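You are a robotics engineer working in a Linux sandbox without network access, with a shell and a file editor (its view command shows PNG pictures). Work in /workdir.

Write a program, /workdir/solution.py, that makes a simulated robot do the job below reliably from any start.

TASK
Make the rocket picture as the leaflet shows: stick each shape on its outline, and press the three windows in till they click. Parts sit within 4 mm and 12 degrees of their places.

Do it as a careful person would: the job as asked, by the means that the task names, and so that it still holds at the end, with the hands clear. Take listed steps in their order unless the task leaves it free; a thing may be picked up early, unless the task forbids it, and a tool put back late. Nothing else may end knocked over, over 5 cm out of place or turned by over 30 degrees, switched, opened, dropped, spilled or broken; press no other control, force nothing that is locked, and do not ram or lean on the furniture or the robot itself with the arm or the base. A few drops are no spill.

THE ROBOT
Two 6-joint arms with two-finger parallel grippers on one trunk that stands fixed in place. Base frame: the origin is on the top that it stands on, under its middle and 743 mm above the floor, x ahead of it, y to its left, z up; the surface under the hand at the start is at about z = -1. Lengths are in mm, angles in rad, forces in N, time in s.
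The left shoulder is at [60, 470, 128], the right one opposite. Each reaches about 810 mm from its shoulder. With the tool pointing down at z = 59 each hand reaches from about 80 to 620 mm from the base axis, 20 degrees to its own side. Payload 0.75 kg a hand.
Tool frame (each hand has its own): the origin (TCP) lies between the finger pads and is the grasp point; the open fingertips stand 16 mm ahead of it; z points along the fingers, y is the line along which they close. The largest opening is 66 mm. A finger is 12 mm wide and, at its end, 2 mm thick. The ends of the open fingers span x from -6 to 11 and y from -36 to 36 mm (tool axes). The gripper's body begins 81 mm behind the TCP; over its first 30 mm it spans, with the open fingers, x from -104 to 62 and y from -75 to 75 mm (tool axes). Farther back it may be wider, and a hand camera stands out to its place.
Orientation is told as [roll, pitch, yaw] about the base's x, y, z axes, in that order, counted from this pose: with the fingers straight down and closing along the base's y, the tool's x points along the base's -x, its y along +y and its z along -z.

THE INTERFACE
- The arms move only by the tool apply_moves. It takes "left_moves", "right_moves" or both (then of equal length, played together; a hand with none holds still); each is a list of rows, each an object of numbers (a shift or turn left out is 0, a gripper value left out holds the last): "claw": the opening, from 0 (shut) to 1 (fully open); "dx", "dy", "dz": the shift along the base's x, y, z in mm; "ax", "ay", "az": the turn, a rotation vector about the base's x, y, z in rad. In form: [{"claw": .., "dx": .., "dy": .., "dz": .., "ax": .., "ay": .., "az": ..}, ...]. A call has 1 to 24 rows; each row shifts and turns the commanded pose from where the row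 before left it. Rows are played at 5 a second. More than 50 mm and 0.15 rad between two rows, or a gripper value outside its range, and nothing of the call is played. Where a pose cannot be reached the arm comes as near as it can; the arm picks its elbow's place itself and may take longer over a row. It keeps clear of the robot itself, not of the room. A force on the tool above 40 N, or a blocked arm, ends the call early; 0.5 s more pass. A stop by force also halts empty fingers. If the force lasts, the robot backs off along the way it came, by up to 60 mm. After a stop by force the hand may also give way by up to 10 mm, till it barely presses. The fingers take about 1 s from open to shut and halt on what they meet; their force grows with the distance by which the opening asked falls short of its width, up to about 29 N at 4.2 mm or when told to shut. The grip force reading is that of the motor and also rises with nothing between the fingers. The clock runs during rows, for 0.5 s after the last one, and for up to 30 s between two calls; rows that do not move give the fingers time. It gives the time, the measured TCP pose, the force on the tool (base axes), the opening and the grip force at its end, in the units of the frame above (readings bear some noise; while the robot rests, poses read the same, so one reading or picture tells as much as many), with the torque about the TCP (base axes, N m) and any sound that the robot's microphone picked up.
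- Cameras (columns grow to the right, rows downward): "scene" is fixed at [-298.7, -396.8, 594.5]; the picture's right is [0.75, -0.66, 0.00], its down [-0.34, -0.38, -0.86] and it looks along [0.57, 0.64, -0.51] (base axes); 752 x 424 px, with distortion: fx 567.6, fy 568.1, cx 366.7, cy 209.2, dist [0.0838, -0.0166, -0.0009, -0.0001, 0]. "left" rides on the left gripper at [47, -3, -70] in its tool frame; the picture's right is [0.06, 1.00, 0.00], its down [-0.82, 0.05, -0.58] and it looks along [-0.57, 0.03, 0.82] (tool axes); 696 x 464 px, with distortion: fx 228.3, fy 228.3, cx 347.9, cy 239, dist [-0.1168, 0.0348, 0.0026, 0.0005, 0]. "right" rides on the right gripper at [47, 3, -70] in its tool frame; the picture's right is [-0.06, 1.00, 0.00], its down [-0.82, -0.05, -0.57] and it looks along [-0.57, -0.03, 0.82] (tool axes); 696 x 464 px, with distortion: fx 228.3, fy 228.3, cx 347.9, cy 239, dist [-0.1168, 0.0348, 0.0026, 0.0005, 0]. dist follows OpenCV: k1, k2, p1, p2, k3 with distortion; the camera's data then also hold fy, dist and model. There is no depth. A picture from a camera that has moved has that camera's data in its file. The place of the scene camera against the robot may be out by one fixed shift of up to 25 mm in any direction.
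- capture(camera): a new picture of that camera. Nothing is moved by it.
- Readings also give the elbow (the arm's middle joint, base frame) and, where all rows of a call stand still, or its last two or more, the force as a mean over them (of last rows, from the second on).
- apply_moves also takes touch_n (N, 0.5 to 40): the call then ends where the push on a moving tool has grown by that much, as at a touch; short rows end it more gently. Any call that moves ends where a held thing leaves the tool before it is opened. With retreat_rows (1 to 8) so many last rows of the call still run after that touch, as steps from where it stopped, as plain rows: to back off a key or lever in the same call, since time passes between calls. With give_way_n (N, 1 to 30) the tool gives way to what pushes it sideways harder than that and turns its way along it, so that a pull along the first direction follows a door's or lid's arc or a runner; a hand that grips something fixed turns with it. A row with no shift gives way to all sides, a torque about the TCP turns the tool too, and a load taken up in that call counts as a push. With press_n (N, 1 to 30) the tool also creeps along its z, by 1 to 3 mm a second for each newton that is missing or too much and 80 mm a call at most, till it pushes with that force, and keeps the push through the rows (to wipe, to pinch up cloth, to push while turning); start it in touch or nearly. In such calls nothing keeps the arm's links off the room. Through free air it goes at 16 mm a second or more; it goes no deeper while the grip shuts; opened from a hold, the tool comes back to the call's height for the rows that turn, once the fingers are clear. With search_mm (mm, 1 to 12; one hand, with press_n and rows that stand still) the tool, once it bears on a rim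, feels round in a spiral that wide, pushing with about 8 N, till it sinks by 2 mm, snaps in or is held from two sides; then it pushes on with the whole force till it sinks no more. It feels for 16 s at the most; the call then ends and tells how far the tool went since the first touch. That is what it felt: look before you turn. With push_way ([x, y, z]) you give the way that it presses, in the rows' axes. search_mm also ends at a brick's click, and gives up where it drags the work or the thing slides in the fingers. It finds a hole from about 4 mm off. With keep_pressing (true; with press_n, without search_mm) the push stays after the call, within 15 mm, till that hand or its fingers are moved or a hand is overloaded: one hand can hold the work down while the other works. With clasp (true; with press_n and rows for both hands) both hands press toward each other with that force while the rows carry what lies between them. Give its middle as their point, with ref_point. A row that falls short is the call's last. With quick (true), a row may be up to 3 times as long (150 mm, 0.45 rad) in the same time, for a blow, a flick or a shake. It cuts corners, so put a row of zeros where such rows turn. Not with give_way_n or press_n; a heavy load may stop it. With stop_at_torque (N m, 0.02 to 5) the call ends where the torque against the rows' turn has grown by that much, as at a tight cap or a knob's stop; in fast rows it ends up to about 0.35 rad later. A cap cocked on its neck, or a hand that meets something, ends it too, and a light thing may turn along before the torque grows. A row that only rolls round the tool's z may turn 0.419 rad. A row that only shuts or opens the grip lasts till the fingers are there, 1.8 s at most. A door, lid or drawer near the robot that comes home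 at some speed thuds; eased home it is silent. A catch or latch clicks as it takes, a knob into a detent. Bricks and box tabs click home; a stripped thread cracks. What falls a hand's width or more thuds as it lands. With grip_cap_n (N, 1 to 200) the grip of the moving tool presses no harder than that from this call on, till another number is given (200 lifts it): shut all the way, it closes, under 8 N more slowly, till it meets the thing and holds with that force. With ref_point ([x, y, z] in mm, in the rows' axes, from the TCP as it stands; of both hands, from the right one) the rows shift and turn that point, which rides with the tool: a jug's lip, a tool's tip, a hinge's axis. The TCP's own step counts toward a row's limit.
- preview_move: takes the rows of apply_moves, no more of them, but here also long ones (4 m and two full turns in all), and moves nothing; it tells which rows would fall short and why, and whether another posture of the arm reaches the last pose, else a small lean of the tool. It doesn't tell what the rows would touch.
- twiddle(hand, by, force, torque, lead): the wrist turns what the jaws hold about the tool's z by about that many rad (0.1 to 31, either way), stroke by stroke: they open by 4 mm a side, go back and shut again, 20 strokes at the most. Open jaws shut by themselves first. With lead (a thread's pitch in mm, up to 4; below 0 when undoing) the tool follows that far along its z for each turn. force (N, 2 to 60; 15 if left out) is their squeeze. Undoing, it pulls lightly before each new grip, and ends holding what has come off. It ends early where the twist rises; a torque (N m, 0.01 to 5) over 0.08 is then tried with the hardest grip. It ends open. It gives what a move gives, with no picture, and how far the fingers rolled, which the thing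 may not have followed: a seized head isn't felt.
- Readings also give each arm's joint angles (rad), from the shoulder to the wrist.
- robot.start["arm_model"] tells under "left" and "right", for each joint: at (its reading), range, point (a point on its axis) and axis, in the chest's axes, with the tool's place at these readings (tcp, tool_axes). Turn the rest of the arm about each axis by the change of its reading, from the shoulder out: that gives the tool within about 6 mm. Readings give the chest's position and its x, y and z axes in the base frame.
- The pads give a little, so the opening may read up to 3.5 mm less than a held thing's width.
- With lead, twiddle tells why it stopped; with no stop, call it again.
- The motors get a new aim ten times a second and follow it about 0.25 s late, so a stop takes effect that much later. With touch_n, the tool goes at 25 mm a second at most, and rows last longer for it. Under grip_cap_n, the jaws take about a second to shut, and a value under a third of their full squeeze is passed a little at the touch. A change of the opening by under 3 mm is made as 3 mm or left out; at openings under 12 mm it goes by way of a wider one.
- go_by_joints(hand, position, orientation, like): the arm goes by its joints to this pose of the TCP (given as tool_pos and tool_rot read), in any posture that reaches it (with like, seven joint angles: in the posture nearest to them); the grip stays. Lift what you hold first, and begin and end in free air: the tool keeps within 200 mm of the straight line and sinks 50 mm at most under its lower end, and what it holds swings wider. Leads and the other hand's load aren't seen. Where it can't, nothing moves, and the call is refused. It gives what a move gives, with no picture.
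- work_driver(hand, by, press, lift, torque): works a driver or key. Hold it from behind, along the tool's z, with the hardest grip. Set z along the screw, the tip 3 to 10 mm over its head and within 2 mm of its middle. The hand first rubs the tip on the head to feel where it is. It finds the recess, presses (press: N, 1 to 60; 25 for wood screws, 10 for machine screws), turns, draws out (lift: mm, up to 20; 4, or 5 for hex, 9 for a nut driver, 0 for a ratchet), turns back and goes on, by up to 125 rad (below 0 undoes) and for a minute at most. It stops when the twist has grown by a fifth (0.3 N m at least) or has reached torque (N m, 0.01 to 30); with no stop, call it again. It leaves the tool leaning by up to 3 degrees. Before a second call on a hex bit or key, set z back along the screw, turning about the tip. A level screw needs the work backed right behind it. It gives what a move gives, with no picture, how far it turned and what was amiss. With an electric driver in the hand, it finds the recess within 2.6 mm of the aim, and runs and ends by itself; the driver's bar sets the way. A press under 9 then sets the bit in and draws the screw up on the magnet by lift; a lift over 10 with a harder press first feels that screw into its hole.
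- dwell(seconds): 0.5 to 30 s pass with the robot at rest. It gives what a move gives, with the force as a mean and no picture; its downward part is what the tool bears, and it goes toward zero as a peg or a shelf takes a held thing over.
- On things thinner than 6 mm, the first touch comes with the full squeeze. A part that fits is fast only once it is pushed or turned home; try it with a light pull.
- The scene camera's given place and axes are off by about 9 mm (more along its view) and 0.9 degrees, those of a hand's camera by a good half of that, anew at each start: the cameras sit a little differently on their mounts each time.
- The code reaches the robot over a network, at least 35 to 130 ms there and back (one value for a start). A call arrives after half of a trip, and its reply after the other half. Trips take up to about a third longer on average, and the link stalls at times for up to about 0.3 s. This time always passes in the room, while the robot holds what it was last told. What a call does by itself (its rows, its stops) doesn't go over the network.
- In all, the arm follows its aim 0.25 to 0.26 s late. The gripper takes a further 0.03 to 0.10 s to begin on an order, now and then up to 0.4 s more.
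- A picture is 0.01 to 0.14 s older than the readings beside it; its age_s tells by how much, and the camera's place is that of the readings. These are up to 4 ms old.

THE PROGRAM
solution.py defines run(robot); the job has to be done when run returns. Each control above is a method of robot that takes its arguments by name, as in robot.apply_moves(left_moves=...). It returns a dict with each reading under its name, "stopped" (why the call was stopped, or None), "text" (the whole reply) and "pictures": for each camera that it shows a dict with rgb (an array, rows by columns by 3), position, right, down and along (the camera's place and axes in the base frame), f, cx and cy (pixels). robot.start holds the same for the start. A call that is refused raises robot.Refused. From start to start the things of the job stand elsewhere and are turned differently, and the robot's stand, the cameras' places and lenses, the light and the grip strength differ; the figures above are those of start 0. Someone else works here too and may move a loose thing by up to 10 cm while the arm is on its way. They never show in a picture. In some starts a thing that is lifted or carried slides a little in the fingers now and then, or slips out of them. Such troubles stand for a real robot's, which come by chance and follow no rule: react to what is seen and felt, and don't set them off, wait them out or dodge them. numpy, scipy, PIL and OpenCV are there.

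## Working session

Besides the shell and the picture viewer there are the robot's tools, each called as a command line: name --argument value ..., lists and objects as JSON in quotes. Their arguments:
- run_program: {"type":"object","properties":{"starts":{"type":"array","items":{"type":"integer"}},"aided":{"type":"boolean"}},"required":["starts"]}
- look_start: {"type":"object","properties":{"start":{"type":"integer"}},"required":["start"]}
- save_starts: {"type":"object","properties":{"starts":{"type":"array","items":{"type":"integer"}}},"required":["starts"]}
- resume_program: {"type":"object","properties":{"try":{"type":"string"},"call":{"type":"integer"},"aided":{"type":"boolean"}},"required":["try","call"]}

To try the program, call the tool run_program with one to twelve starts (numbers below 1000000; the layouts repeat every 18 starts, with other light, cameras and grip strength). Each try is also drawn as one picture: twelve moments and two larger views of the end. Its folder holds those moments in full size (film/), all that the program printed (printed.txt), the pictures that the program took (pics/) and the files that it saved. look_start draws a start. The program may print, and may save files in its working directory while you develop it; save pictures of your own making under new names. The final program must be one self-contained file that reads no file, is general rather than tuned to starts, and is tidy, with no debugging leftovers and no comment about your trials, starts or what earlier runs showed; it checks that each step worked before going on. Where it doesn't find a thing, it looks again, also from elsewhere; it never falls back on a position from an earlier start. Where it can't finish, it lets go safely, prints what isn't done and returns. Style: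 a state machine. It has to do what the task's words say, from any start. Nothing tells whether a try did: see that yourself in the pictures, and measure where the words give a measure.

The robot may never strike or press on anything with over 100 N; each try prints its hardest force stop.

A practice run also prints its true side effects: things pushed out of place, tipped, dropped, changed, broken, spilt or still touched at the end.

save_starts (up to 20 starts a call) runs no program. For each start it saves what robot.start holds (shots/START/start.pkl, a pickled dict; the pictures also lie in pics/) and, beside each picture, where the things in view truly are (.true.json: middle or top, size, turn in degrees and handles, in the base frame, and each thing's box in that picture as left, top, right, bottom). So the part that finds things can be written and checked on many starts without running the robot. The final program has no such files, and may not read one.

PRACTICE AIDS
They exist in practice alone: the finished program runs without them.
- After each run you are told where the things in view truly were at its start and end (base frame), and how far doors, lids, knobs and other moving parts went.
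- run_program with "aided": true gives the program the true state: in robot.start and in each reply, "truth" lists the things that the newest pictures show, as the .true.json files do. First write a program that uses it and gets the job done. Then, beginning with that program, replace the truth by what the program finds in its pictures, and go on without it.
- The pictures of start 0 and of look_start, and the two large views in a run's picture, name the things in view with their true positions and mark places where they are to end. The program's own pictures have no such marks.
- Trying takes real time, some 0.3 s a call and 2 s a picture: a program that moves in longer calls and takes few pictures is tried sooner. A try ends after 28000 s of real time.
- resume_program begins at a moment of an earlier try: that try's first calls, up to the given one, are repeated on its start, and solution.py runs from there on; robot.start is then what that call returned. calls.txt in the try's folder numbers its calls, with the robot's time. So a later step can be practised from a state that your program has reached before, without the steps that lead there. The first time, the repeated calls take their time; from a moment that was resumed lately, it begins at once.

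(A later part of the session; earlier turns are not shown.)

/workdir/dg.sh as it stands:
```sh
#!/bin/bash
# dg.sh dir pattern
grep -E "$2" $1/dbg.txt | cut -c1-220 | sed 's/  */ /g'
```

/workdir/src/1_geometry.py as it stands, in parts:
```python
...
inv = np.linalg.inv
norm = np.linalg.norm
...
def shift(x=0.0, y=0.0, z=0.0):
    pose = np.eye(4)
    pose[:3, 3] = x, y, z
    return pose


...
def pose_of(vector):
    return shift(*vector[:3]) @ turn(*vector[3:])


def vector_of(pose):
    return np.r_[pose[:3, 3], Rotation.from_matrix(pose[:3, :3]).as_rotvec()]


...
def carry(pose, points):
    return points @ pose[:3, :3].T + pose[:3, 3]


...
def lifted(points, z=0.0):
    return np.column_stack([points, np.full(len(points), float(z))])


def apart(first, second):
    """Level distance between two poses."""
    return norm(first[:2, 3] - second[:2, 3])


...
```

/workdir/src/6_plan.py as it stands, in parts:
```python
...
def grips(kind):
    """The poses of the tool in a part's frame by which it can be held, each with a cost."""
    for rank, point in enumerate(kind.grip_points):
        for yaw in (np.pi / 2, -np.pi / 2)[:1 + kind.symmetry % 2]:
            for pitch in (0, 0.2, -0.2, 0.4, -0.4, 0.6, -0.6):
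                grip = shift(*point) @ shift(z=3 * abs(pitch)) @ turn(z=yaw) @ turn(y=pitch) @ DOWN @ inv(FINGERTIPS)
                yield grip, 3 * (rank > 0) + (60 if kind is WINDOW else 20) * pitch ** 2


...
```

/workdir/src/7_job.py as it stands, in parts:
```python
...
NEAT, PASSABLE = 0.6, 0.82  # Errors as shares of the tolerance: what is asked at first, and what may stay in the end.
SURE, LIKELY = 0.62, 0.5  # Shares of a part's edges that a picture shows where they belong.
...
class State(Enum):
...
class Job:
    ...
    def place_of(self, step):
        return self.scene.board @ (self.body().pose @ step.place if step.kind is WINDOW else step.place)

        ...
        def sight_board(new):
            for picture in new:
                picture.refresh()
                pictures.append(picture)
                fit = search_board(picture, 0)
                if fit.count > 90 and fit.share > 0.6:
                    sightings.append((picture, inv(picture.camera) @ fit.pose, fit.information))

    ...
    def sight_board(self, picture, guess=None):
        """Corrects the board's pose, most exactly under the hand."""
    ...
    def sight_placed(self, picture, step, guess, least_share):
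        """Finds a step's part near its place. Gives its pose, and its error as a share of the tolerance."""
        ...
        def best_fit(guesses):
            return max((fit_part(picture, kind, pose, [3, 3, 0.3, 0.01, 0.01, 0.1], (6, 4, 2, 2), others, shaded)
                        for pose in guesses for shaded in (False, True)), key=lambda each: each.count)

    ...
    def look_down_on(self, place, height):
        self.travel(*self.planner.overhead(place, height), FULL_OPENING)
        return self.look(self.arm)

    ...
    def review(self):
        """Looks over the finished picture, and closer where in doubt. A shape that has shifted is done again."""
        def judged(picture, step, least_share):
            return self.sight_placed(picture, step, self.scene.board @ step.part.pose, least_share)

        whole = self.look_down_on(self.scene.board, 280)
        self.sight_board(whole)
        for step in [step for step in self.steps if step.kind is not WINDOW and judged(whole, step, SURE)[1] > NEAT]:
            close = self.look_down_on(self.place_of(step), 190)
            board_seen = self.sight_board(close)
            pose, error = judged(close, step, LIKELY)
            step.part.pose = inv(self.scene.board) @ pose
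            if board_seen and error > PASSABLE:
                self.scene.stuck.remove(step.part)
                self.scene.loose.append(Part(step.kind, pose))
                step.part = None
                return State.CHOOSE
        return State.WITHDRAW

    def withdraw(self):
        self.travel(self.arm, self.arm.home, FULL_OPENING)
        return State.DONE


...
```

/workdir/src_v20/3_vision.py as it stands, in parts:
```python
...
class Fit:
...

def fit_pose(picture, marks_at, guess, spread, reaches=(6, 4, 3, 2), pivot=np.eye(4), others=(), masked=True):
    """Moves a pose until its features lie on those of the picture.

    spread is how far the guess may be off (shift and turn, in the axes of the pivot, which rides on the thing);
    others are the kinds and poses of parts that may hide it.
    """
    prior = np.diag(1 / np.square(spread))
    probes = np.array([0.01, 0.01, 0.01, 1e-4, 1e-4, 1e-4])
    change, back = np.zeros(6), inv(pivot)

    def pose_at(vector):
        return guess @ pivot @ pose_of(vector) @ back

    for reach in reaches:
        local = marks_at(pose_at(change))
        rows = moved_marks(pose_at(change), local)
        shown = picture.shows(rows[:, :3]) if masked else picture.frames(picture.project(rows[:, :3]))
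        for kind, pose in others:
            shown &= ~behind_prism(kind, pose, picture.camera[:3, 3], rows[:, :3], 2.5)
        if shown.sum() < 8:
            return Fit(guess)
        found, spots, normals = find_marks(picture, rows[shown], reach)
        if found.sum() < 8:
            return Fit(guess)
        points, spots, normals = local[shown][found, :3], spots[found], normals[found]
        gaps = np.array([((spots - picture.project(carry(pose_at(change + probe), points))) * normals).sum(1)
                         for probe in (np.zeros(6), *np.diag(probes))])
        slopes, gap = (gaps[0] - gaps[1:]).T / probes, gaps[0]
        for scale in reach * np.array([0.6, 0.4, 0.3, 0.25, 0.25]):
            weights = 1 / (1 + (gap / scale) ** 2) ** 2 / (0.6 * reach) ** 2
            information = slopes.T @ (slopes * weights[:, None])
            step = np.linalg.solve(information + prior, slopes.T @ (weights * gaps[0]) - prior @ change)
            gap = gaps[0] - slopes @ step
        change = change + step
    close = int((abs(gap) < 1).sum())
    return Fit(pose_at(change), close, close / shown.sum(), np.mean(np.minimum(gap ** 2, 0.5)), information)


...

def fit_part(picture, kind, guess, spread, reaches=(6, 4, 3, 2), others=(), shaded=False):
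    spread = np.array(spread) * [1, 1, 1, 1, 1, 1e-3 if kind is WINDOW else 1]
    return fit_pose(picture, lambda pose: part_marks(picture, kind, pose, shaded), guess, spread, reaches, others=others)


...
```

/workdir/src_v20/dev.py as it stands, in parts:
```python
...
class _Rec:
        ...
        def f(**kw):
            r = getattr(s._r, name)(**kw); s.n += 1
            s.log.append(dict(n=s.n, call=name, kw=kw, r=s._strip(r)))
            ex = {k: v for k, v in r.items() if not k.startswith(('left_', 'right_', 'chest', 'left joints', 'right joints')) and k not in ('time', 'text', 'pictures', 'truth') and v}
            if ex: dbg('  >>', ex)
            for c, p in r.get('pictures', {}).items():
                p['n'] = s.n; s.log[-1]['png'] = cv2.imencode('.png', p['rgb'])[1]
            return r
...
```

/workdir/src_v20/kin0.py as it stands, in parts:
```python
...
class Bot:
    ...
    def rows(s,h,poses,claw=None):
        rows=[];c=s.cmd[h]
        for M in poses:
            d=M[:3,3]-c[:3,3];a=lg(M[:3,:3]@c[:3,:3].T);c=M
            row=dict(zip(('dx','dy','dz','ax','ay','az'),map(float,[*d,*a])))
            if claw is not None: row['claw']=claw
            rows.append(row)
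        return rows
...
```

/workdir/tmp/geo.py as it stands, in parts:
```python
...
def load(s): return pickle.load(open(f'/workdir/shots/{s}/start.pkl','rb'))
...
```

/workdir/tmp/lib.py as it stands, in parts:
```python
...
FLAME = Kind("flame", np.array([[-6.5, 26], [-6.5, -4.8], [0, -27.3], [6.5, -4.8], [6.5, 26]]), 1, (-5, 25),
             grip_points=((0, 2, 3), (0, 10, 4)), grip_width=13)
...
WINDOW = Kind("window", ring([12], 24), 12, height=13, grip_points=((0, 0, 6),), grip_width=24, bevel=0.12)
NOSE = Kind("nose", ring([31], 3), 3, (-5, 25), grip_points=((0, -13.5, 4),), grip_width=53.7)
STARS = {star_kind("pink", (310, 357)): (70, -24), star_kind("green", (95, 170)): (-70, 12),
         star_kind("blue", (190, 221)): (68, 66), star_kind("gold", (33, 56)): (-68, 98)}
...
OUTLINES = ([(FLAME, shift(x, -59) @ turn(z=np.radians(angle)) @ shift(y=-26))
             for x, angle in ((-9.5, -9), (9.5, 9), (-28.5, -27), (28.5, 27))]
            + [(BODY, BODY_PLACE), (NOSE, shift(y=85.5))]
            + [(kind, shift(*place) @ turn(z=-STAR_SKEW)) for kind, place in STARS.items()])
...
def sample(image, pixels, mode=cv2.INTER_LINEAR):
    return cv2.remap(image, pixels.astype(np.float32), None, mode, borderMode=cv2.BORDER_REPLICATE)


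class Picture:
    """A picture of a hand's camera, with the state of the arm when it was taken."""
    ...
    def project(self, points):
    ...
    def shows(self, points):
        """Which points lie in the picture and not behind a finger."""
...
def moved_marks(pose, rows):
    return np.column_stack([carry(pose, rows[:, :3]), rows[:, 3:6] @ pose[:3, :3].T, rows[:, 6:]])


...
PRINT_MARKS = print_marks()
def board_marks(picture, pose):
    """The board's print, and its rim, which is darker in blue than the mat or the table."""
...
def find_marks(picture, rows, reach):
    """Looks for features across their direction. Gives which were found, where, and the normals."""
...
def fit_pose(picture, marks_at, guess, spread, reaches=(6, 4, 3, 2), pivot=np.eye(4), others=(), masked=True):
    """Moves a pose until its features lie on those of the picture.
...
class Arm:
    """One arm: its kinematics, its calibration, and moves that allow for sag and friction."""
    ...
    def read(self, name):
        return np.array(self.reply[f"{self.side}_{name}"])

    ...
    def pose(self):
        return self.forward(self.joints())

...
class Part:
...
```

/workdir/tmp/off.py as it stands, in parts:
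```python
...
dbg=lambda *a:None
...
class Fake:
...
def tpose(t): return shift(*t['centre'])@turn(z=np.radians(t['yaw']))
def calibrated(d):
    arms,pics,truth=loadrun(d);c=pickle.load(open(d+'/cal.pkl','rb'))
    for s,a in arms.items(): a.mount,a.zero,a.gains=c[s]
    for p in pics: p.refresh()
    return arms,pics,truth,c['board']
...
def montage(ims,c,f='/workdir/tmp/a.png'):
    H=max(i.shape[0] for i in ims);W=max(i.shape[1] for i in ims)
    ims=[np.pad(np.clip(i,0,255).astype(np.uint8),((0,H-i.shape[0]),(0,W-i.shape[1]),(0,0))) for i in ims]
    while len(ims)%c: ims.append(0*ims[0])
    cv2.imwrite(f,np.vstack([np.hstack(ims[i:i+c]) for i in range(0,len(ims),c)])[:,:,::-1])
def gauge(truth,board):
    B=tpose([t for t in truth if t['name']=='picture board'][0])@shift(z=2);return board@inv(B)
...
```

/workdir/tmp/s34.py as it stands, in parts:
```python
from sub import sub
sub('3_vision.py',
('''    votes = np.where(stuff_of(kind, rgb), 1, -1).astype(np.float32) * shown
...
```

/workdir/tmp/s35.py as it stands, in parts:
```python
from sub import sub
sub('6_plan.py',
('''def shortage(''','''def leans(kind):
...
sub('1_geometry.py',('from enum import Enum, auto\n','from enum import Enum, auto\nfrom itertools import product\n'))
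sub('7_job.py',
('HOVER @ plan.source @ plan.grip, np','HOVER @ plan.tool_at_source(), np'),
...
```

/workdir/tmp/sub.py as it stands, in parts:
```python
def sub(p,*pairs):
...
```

```bash
cd /workdir/tmp && ../dg.sh ../runs/028_start33 '^\[4(2[89]|3|4[0-7])[0-9]?\]' | grep -v '^\[4.\]' | cut -c1-110; cat > q37.py <<'E'
from off import *
d='../runs/028_start33';log=pickle.load(open(d+'/log.pkl','rb'))
ims=[]
for l in log:
    if l['n'] in (432,437,447) and 'png' in l:
        im=cv2.imdecode(l['png'],1);ims.append(cv2.resize(im[130:350,220:480],None,fx=1.6,fy=1.6,interpolation=cv2.INTER_CUBIC))
        print(l['n'],l['r']['left_tool_pos'] if 'left_tool_pos' in l['r'] else '',[(t['name'],t['centre'],t['yaw'],t.get('tilt')) for t in l['r']['truth'] if t['name'][0] in 'sp'])
montage(ims,3)
E
timeout 200 python3 q37.py
```

```text
[428] travel [ 0.32 1.02 0.42 0.09 -0.04 0.02]
[429] seen gold star [ 0.74 -1.88 0.2 -0.16 -0.26 0.34] 0.85
[430] travel [ 0.36 0.98 -7.05 0.15 -0.05 0.04]
[431] seen gold star [-0.05 -0.61 0.39 -0.26 -0.23 -0.45] 0.89
[431] crossing [ 0.46 -0.09 -0.9 ] 0.34 -1.9
[431] PICK gold star
[432] descend [ 1.38 -1.26 -0.82]
[433] descend [-0. 0.25 -0.41]
[434] grip 21.0 22.4 0.2
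[435] CARRY gold star
[436] travel [-0.21 0.54 -1.18 0.1 0.27 0.06]
[437] held [ 0.59 3.67 0.52 0.09 0.11 -2.66] 33 0.89 21.0
[437] board [-0.81 -1.69 0.26 -0.2 0.13 0. ] 120 0.9
[437] STICK gold star
[438] descend [-0.02 -1.99 -0.97]
[438] line [ 1.1 -3.08]
[439] line [ 0.46 -0.07]
[440] lower 6.1 2 [-1.55 1.41 2.18] [-1.8 1.8 -8.8]
[441] lower 0 4 [-2.27 1.94 7.26] [ 0.33 -0.32 -0.1 ]
[442] lower 0 10 [-1.17 0.93 14.36] [ 0.15 -0.08 -0.12]
[442] landed [-0.65 0.37 -2.9 ]
[443] lower 0 0 [ 0.78 -0.76 2.69] [ 0.07 -0.03 0.12]
[445] CHECK gold star
[447] board [ 1.19 1.48 -0.05 -0.06 0.14 -0.07] 102 1.0
[447] placed [-4.48 -3.55 -0.02] 0.3 69 0.99 0.0 gold star
[447] CHOOSE gold star
437  [('picture board', [309.0, 35.0, -4.0], -77.0, 0), ('star shape', [388.0, 126.0, 33.0], -8.0, 1), ('star shape', [390.0, -17.0, 3.0], -152.0, 0), ('star shape', [304.0, 109.0, 3.0], -5.0, 0), ('star shape', [301.0, -35.0, 3.0], -5.0, 0)]
447  [('picture board', [309.0, 35.0, -4.0], -77.0, 0), ('star shape', [385.0, 130.0, 3.0], -5.0, 0), ('star shape', [391.0, -17.0, 3.0], -152.0, 0), ('star shape', [304.0, 109.0, 3.0], -5.0, 0), ('star shape', [301.0, -35.0, 3.0], -5.0, 0)]
```

View /workdir/tmp/a.png

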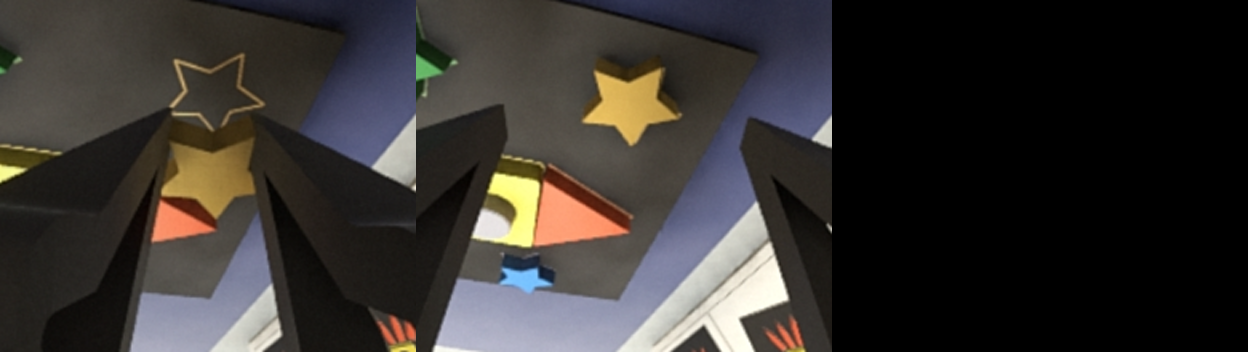

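```bash
cd /workdir/tmp && cat > q38.py <<'E'
from off import *
import re
for d in sys.argv[1:]:
    log=pickle.load(open(d+'/log.pkl','rb'));c=pickle.load(open(d+'/cal.pkl','rb'));rb=Fake(log[0]['r']);arms={s:Arm(rb,s) for s in('left','right')}
    for s,a in arms.items(): a.mount,a.zero,a.gains=c[s]
    G=gauge([t for l in log[:30] for t in l['r'].get('truth',[])],c['board']);txt=open(d+'/dbg.txt').read()
    for m in re.finditer(r'grip (\S+) \S+ (\S+)\n(?:[^\n]*\n){1,4}?\[(\d+)\] +held \[(.*?)\][^\n]*\n(?:[^\n]*\n){1,2}?\[\d+\] STICK (\w+) star.*?\[(\d+)\] +landed \[(.*?)\].*?\[(\d+)\] +placed \[(.*?)\]',txt,re.S):
        n1,n2,n3=int(m[3]),int(m[6]),int(m[8]);s=log[n1]['kw']['camera'];a=arms[s]
        def tool(n):
            while s+'_tool_pos' not in log[n]['r']: n-=1
            a.reply=log[n]['r'];return a.pose()
        def star(n,T):
            P=min((G@tpose(t)@shift(y=-1.81,z=-5) for t in log[n]['r']['truth'] if t['name'][0]=='s'),key=lambda p:apart(p,T));return carry(inv(T),P[:3,3])
        print(d[-7:],m[5],s[0],m[2],'held',np.array(m[4].split(),float)[[0,1,2]],'in tool: air',star(n1,tool(n1)),'down',star(n3,tool(n2)),'rel',star(n3,tool(n2+1)),'landed z',m[7].split()[2],'err',round(norm(np.array(m[9].split(),float)),1))
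E
timeout 300 python3 q38.py ../runs/028_*
```

```text
Traceback (most recent call last):
  File "/workdir/tmp/q38.py", line 14, in <module>
    print(d[-7:],m[5],s[0],m[2],'held',np.array(m[4].split(),float)[[0,1,2]],'in tool: air',star(n1,tool(n1)),'down',star(n3,tool(n2)),'rel',star(n3,tool(n2+1)),'landed z',m[7].split()[2],'err',round(norm(np.array(m[9].split(),float)),1))
                                       ~~~~~~~~^^^^^^^^^^^^^^^^^^^^
ValueError: could not convert string to float: '-0.08]'
```

```bash
cd /workdir/tmp && sed -i 's/\\\[(\.\*?)\\\]/\\[([^]]*)\\]/g' q38.py && sed -i 's/^import re/import re;np.set_printoptions(precision=1)/' q38.py && timeout 300 python3 q38.py ../runs/028_* | sed 's/  */ /g'
```

```text
start20 pink l 0.0 held [ 0.4 -0.9 -0. ] in tool: air [-9.4 2.5 18.5] down [-10. 1.7 17.7] rel [-10. 1.8 17.9] landed z -0.38 err 1.1
start20 green l 0.2 held [ 0.3 0.5 -0. ] in tool: air [-9.3 0.7 20.2] down [-9.4 0.6 19.5] rel [-9.5 0.6 19.7] landed z -1.79 err 2.3
start20 blue l 0.2 held [0.4 0.6 0.5] in tool: air [17.8 -2.3 22.6] down [18.2 -1.8 19.8] rel [17.9 -1.7 20.1] landed z -2.19 err 0.7
start20 gold l 0.4 held [0.3 1.9 0. ] in tool: air [-4.4 0.8 23.1] down [-5. 0.5 22.1] rel [-4.8 0.5 22.4] landed z -1.72 err 2.5
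start20 gold l 0.0 held [ 0.8 -0.2 -0. ] in tool: air [-6.7 0.2 19.6] down [-7.2 0.3 19.1] rel [-7.1 0.3 19.5] landed z -1.23 err 0.9
start31 pink l 0.0 held [ 0.4 0.4 -0. ] in tool: air [-10.7 2.2 18.8] down [-7. 2. 15.2] rel [-9.1 2.4 15.3] landed z -3. err 0.4
start31 green l 0.4 held [0.3 0.5 0. ] in tool: air [-6.9 1.6 22. ] down [-6.8 1.8 21.7] rel [-6.9 1.7 21.8] landed z -2.23 err 3.3
start31 green l 0.0 held [ 0.2 0.6 -0. ] in tool: air [16.4 -2.5 19.1] down [15.9 -2.1 18.4] rel [15.8 -2.2 18.6] landed z -1.53 err 0.6
start31 blue l 0.2 held [ 0. -0.2 0.5] in tool: air [17.1 -2. 14.3] down [17.4 -1.6 12.8] rel [17.3 -1.9 13.2] landed z -1.76 err 0.2
start31 gold r 0.6 held [0.9 1.5 0. ] in tool: air [-6.1 2.4 24.8] down [-5.1 1.2 24.3] rel [-3.8 1.6 24.9] landed z -1.02 err 2.1
start33 pink l 0.0 held [0.1 1.7 0. ] in tool: air [-8.8 0.3 19.4] down [-8.8 0.5 18.9] rel [-8.7 0.4 18.8] landed z -1.2 err 2.0
start33 green l 0.2 held [-0.2 1.7 -0. ] in tool: air [-10.3 1.2 20.1] down [-10. 0.7 19.4] rel [-10.2 1. 19.4] landed z -1.56 err 1.6
start33 blue l 0.2 held [ 0.2 -1.7 0. ] in tool: air [17.2 -3.9 16.6] down [16.8 -2.9 15.5] rel [16.9 -3. 15.5] landed z -2.12 err 0.6
start33 gold l 0.2 held [0.6 3.7 0.5] in tool: air [-7.7 -0. 20.1] down [-8.1 0.5 19.3] rel [-8. 0.4 19.4] landed z -2.9 err 5.7
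start33 gold l 0.0 held [ 0.1 0.1 -0. ] in tool: air [-8.9 0.7 20.1] down [-8.7 1.3 19.2] rel [-8.8 1.2 19.3] landed z 0.46 err 0.6
start35 pink l 0.4 held [ 0.2 -0.4 1. ] in tool: air [15.5 -1.8 24.3] down [15.5 -2.3 24.3] rel [15.5 -2.3 24.3] landed z 0.37 err 1.5
start35 green r 0.4 held [0.9 1.3 0. ] in tool: air [-5.9 2.6 22.4] down [-6.8 1.7 23. ] rel [-6.7 1.8 22.9] landed z -1.94 err 2.6
start35 green l 0.0 held [ 0.2 -0. -0. ] in tool: air [16.7 -2.3 18.1] down [17.6 -2.3 16.6] rel [17.2 -2.5 16.7] landed z -2.41 err 0.9
start35 blue l 0.0 held [ 0.6 -0.7 0. ] in tool: air [-8.2 1.8 18.4] down [-7.3 2.1 16.9] rel [-7.2 2.3 18.4] landed z -2.4 err 1.6
start35 gold l 0.4 held [0.2 1.2 0. ] in tool: air [-5.3 1.7 22.7] down [-5.7 1.4 22.4] rel [-5.5 1.5 22.5] landed z -1.21 err 2.0
```

```bash
cd /workdir/tmp && cat > q39.py <<'E'
from off import *
ims=[]
for s,ns in((31,(582,584)),(33,(469,471))):
    d=f'../runs/028_start{s}';arms,pics,truth,board=calibrated(d);T=pickle.load(open(d+'/end.pkl','rb'));G=gauge(truth,board)
    B=G@tpose([t for t in T if 'board' in t['name']][0])@shift(z=2)
    for p in pics:
        if p.n in ns:
            oth=[(k,B@q) for k,q in OUTLINES];f=fit_pose(p,lambda q:board_marks(p,q),B,[4,4,4,.02,.02,.02],(9,6,4,2,2),others=oth)
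            print(s,p.n,vector_of(inv(B)@f.pose),f.count,f.share,carry(inv(B),p.camera[:3,3]))
            x,y=np.meshgrid(np.arange(-65,65,.25),np.arange(-40,-125,-.25));pts=carry(f.pose,np.stack([x,y,0*x+10],-1));im=sample(p.rgb,p.project(pts),cv2.INTER_CUBIC).clip(0,255).astype(np.uint8)
            for k,q in OUTLINES[:5]: cv2.polylines(im,[((carry(q,lifted(k.outline))[:,:2]-[-65,-40])*[4,-4]).astype(np.int32)],True,(0,255,255),1)
            ims.append(im)
    del pics
montage(ims,2)
E
timeout 400 python3 q39.py
```

```text
31 582 [-0.07 -1.33 -0.73 -0.    0.    0.01] 146 0.9668874172185431 [  3.7   -0.55 281.4 ]
31 584 [ 0.61 -2.71 -0.45  0.   -0.01  0.01] 139 0.7554347826086957 [ 15.84 -87.43 192.23]
33 469 [-0.95  0.78 -0.1   0.01 -0.01  0.01] 127 0.9769230769230769 [ -5.85   3.54 280.4 ]
33 471 [-0.71  0.09  0.13 -0.01 -0.    0.  ] 132 0.9924812030075187 [-40.93 -88.96 194.79]
```

View /workdir/tmp/a.png

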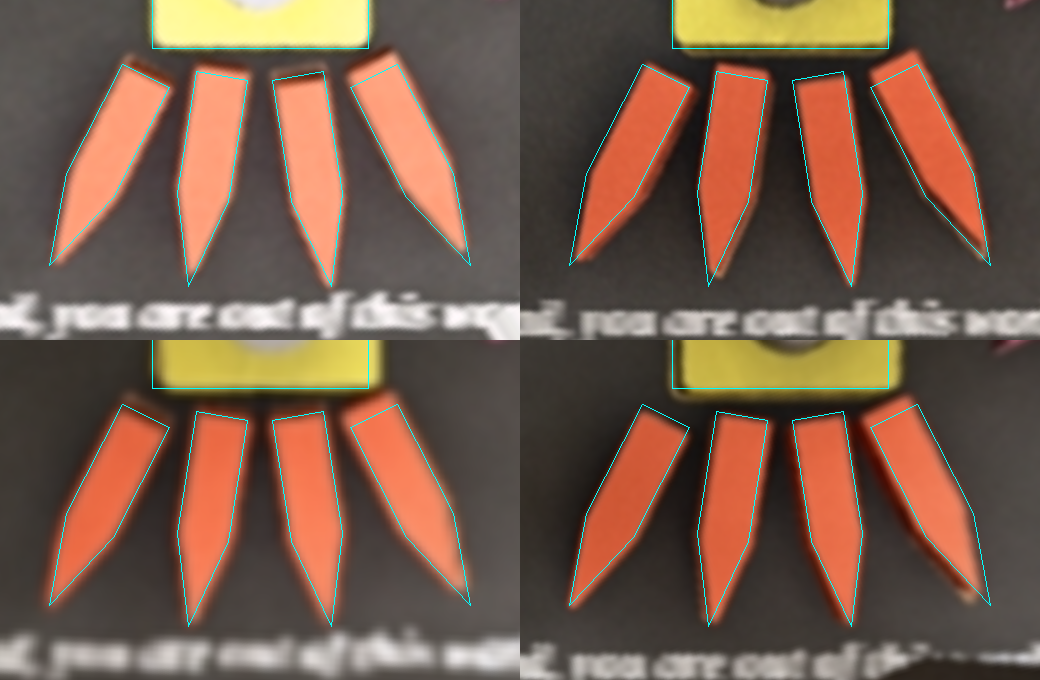

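```bash
cd /workdir/tmp && cat > q39.py <<'E'
import off;off.NMAX=280
from off import *
ims=[]
for s,ns in((31,(130,150,171,197,234,270)),):
    d=f'../runs/028_start{s}';arms,pics,truth,board=calibrated(d);log=pickle.load(open(d+'/log.pkl','rb'));G=gauge([t for l in log[:30] for t in l['r'].get('truth',[])],board)
    for p in pics:
        if p.n in ns:
            T=log[p.n]['r']['truth'];B=G@tpose([t for t in T if 'board' in t['name']][0])@shift(z=2)
            oth=[(k,B@q) for k,q in OUTLINES[:4+(p.n>140)]];f=fit_pose(p,lambda q:board_marks(p,q),B,[4,4,4,.02,.02,.02],(9,6,4,2,2),others=oth)
            print(s,p.n,vector_of(inv(B)@f.pose),f.count,round(f.share,2),carry(inv(B),p.camera[:3,3]).round(),[(*map(int,t['centre'][:2]),int(t['yaw'])) for t in T if t['name'][0] in 'pf'])
            x,y=np.meshgrid(np.arange(-65,65,.333),np.arange(-40,-125,-.333));pts=carry(f.pose,np.stack([x,y,0*x+10],-1));im=sample(p.rgb,p.project(pts),cv2.INTER_CUBIC).clip(0,255).astype(np.uint8)
            for k,q in OUTLINES[:5]: cv2.polylines(im,[((carry(q,lifted(k.outline))[:,:2]-[-65,-40])*[3,-3]).astype(np.int32)],True,(0,255,255),1)
            ims.append(im)
    del pics
montage(ims,3)
E
timeout 400 python3 q39.py
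```

```text
31 130 [-0.27 -0.7   0.09 -0.    0.    0.  ] 330 1.0 [  54. -102.  138.] [(348, 54, -89), (263, 65, -98), (268, 12, -62), (262, 38, -81), (263, 91, -116)]
31 150 [-0.75 -0.66 -0.76 -0.    0.    0.01] 200 1.0 [  7. -37. 129.] [(348, 54, -89), (263, 66, -98), (268, 13, -62), (262, 39, -81), (263, 92, -116)]
31 171 [-0.06 -0.49 -0.71 -0.    0.   -0.01] 204 1.0 [  3. -37. 130.] [(347, 55, -88), (262, 66, -97), (267, 13, -62), (261, 39, -80), (262, 92, -116)]
31 197 [ 0.07  0.   -0.5  -0.   -0.    0.01] 224 0.99 [-35. -53. 139.] [(345, 56, -89), (261, 67, -98), (266, 14, -62), (260, 40, -81), (261, 93, -116)]
31 234 [ 0.59 -0.3  -1.3  -0.    0.    0.01] 218 1.0 [ 55. -31. 124.] [(344, 55, -89), (260, 67, -98), (266, 14, -62), (258, 39, -81), (261, 93, -116)]
31 270 [ 1.24 -0.2  -1.42 -0.    0.    0.  ] 189 1.0 [ 53.   6. 123.] [(343, 53, -89), (259, 65, -98), (264, 12, -62), (257, 37, -81), (260, 91, -116)]
```

View /workdir/tmp/a.png

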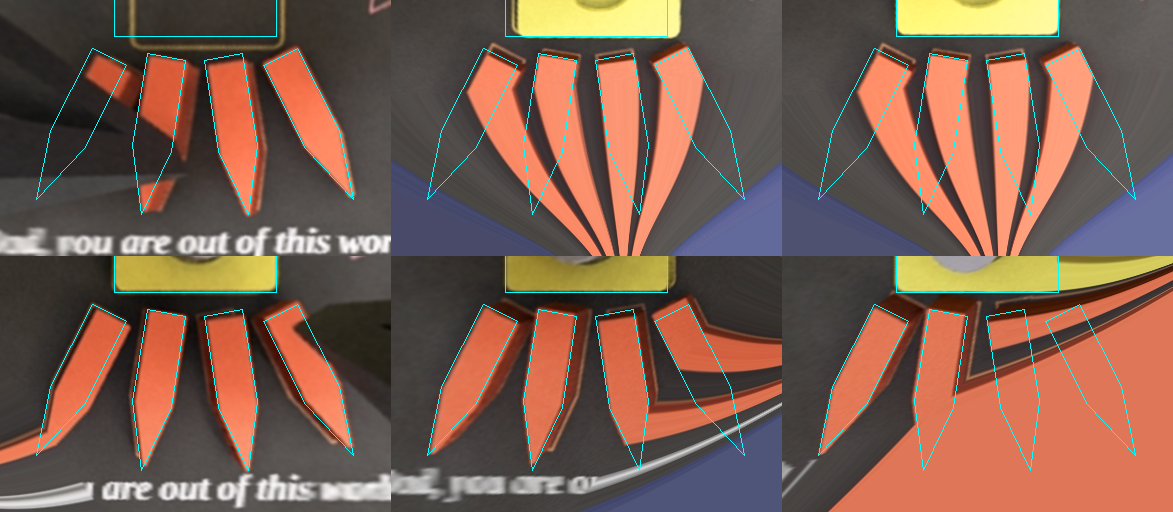

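```bash
cd /workdir/tmp && cat > q40.py <<'E'
from off import *
import re,os;np.set_printoptions(precision=1)
for d in sorted(sum([glob.glob(f'/workdir/runs/{p}*') for p in sys.argv[1:]],[])):
    if not os.path.exists(d+'/end.pkl'): continue
    log=pickle.load(open(d+'/log.pkl','rb'));txt=open(d+'/dbg.txt').read();E=pickle.load(open(d+'/end.pkl','rb'))
    if txt.count('TICK_OFF')<13: continue
    def rel(T,k):
        B=tpose([t for t in T if 'board' in t['name']][0]);return B,min((inv(B)@tpose(t) for t in T if t['name'][0] in 'fr'),key=lambda r:apart(r,OUTLINES[k][1]))
    o=[]
    for k,m in enumerate(list(re.finditer(r'\[(\d+)\] TICK_OFF (flame|body)',txt))[:5]):
        B0,r0=rel(log[int(m[1])]['r']['truth'],k);B1,r1=rel(E,k)
        if k==3: mv=(inv(B0)@B1@r0-r0)[:2,3]
        o.append((r1-r0)[:2,3])
    print(d[-11:],'board',mv,'lag',*o)
E
timeout 500 python3 q40.py 016 017 018 019 028 | sed 's/  */ /g'
```

```text
017_start20 board [-3.2 -9.3] lag [-0.2 2. ] [1. 0.1] [-0.2 2. ] [1. 0.1] [1. 0.1]
017_start21 board [-0. -0.] lag [ 1. -0.2] [1.2 0.8] [ 1. -0.2] [0.2 1. ] [-1. 0.2]
017_start22 board [-0.3 -7.9] lag [-0.5 -0. ] [-0.6 -0.5] [-1.4 0.7] [-0.7 -0.1] [-0.1 0. ]
017_start23 board [ 1.7 -2.2] lag [-0. -0.] [-1. 0.1] [0.1 1. ] [-2. 0.2] [-0.1 -1. ]
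017_start24 board [ 0.5 -0.4] lag [ 0.6 -1.4] [ 0.6 -0.9] [ 1.6 -1.7] [ 0.6 -0.4] [ 0. -1.]
019_start25 board [ 1.4 -2.4] lag [-0.9 1.2] [0.1 0.1] [-0. 0.] [-0.7 0.3] [-0.7 0.2]
019_start27 board [-2.8 -2.3] lag [-0. -0.] [-1. -0.1] [-1. -0.1] [1. 0.1] [ 0. -0.]
019_start28 board [ 1.1 -0.9] lag [0.9 2. ] [0.9 1.1] [0.9 1.1] [0.9 1.1] [-1.1 0.9]
019_start29 board [-1.9 -6. ] lag [-0. 0.] [-1. -1.] [0. 0.] [-1. -0.] [-1. -0.]
019_start30 board [ 0.9 -4. ] lag [ 1. -0.] [-2. -1.] [ 1. -1.] [2. 1.] [-0. -1.]
028_start20 board [-10.2 -9.1] lag [ 0. -0.8] [-1. 0.1] [-0.3 0.3] [-0.9 -1. ] [-1.2 -1.1]
028_start31 board [ -5.3 -16.9] lag [-2. 2.] [-1. 0.] [-1.9 3. ] [-2. 2.] [-1.2 0. ]
028_start33 board [ 1.2 -10.6] lag [0.5 0. ] [0.5 0.5] [ 0.5 -0.5] [-0.3 2.1] [ 0.8 -0.2]
028_start35 board [-5.9 -5.3] lag [0. 0.] [-0.5 0.4] [ 1.4 -0.7] [1.4 0.7] [-0.1 -0. ]
```

```bash
cd /workdir/tmp && cat >> off.py <<'E'
def somepics(d,ns):
    """calibrated pictures of these calls only, the log, and the gauge"""
    log=pickle.load(open(d+'/log.pkl','rb'));c=pickle.load(open(d+'/cal.pkl','rb'));rb=Fake(log[0]['r']);arms={s:Arm(rb,s) for s in('left','right')};pics={}
    for s,a in arms.items(): a.mount,a.zero,a.gains=c[s]
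    for l in log:
        if 'left_tool_pos' in l['r']:
            for a in arms.values(): a.reply=l['r']
        if l['n'] in ns and 'png' in l:
            s=l['kw']['camera'];p=dict(l['r']['pictures'][s],rgb=cv2.imdecode(l['png'],1),n=l['n']);pics[l['n']]=Picture(p,arms[s])
    T=[t for l in log[:30] for t in l['r'].get('truth',[])]
    return pics,log,(gauge(T,c['board']) if T else c['board'])
def overlay(p,rows,z=2,reach=2):
    im=cv2.resize(p.rgb.clip(0,255).astype(np.uint8),None,fx=z,fy=z,interpolation=cv2.INTER_CUBIC);rows=rows[p.shows(rows[:,:3])];f,s,n=find_marks(p,rows,reach);px=p.project(rows[:,:3])
    for a,ok in zip(px,f&(abs(((s-px)*n).sum(1))<1)): cv2.circle(im,tuple(((a+.5)*z-.5).round().astype(int)),1,(0,255,0) if ok else (255,0,255),-1)
    return im
E
cat > q41.py <<'E'
from off import *
pics,log,G=somepics('../runs/028_start31',[584]);p=pics[584]
T=log[584]['r']['truth'];B=G@tpose([t for t in T if 'board' in t['name']][0])@shift(z=2)
oth=[(k,B@q) for k,q in OUTLINES];f=fit_pose(p,lambda q:board_marks(p,q),B,[4,4,4,.02,.02,.02],(9,6,4,2,2),others=oth)
montage([overlay(p,moved_marks(f.pose,board_marks(p,f.pose)[len(PRINT_MARKS):]),1.6)],1)
E
timeout 100 python3 q41.py
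```

```text
(no output)
```

View /workdir/tmp/a.png

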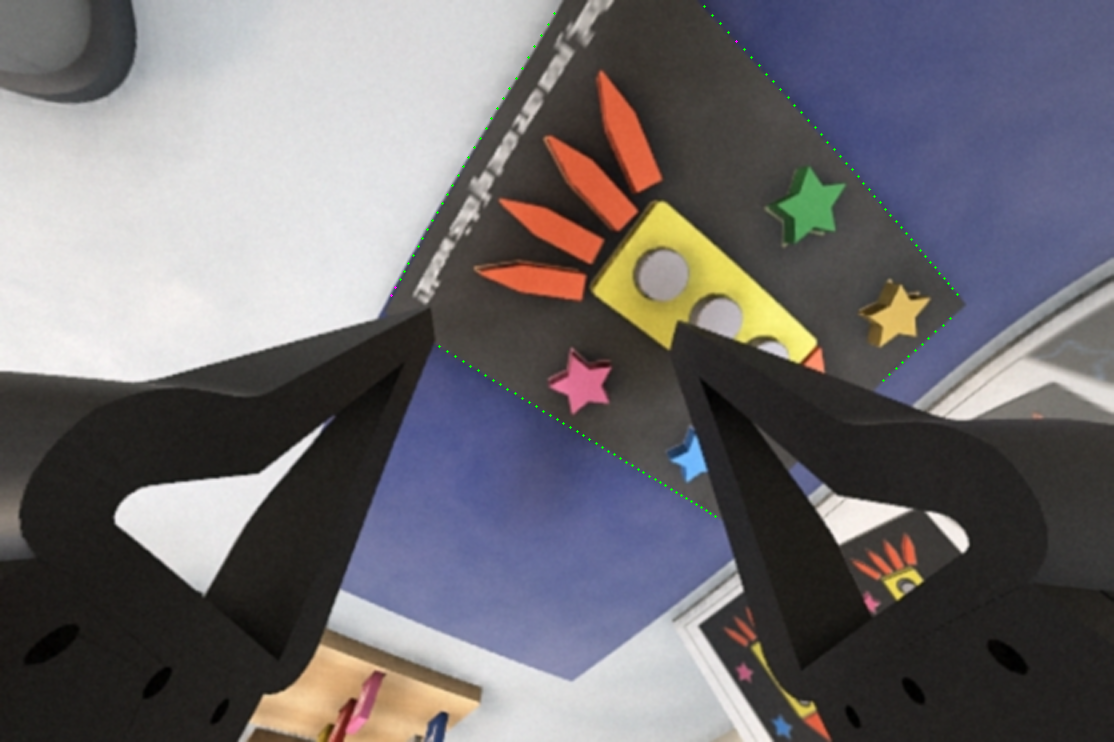

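```bash
cd /workdir/tmp && python3 - <<'E'
from sub import sub
sub('3_vision.py',
("""    spread is how far the guess may be off (shift and turn, in the axes of the pivot, which rides on the thing);
    others are""","""    spread is how far the guess may be off (shift and turn, in the axes of the pivot, which rides on the thing),
    swell by how many pixels blur may have widened the outline; others are"""),
("pivot=np.eye(4), others=(), masked=True):","pivot=np.eye(4), others=(), masked=True, swell=1e-3):"),
("np.square(spread))\n","np.square([*spread, swell]))\n"),
("1e-4, 1e-4, 1e-4])","1e-4, 1e-4, 1e-4, 0.01])"),
("change, back = np.zeros(6)","change, back = np.zeros(7)"),
("pose_of(vector) @ back","pose_of(vector[:6]) @ back"),
("""carry(pose_at(change + probe), points))) * normals).sum(1)
                         for probe in (np.zeros(6), *np.diag(probes))])""","""carry(pose_at(vector), points))) * normals).sum(1) - vector[6]
                         for vector in (change, *(change + np.diag(probes)))])"""),
("0.5)), information)","0.5)), information[:6, :6])"),
("""others=(), shaded=False):
    spread""","""others=(), shaded=False, swell=1e-3):
    spread"""),
("spread, reaches, others=others)","spread, reaches,\n                    others=others, swell=swell)"))
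sub('7_job.py',("(6, 4, 2, 2), others, shaded)","(6, 4, 2, 2), others, shaded, 0.5)"),
(('''        """Looks over the finished picture''',"    def withdraw("),'''        """Looks straight down on each shape of the finished picture. One that has shifted is done again."""
        for step in [step for step in self.steps if step.kind is not WINDOW]:
            picture = self.look_down_on(self.place_of(step), 180)
            if not self.sight_board(picture):
                continue
            pose, error = self.sight_placed(picture, step, self.scene.board @ step.part.pose, LIKELY)
            step.part.pose = inv(self.scene.board) @ pose
            if error > PASSABLE:
                self.scene.stuck.remove(step.part)
                self.scene.loose.append(Part(step.kind, pose))
                step.part = None
                return State.CHOOSE
        return State.WITHDRAW

'''))
sub('6_plan.py',
("""        for yaw in (np.pi / 2, -np.pi / 2)[:1 + kind.symmetry % 2]:""","""        for yaw in (-np.pi / 2, np.pi / 2)[:1 + (kind in (FLAME, NOSE))]:"""),
("* pitch ** 2\n","* pitch ** 2 + 3 * max(-pitch, 0)\n"))
from off import *
print(inv(next(grips(list(STARS)[0]))[0])[:3,3])
E
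cd .. && ./build.sh
```

```text
[16.1 -2.5 19. ]
```

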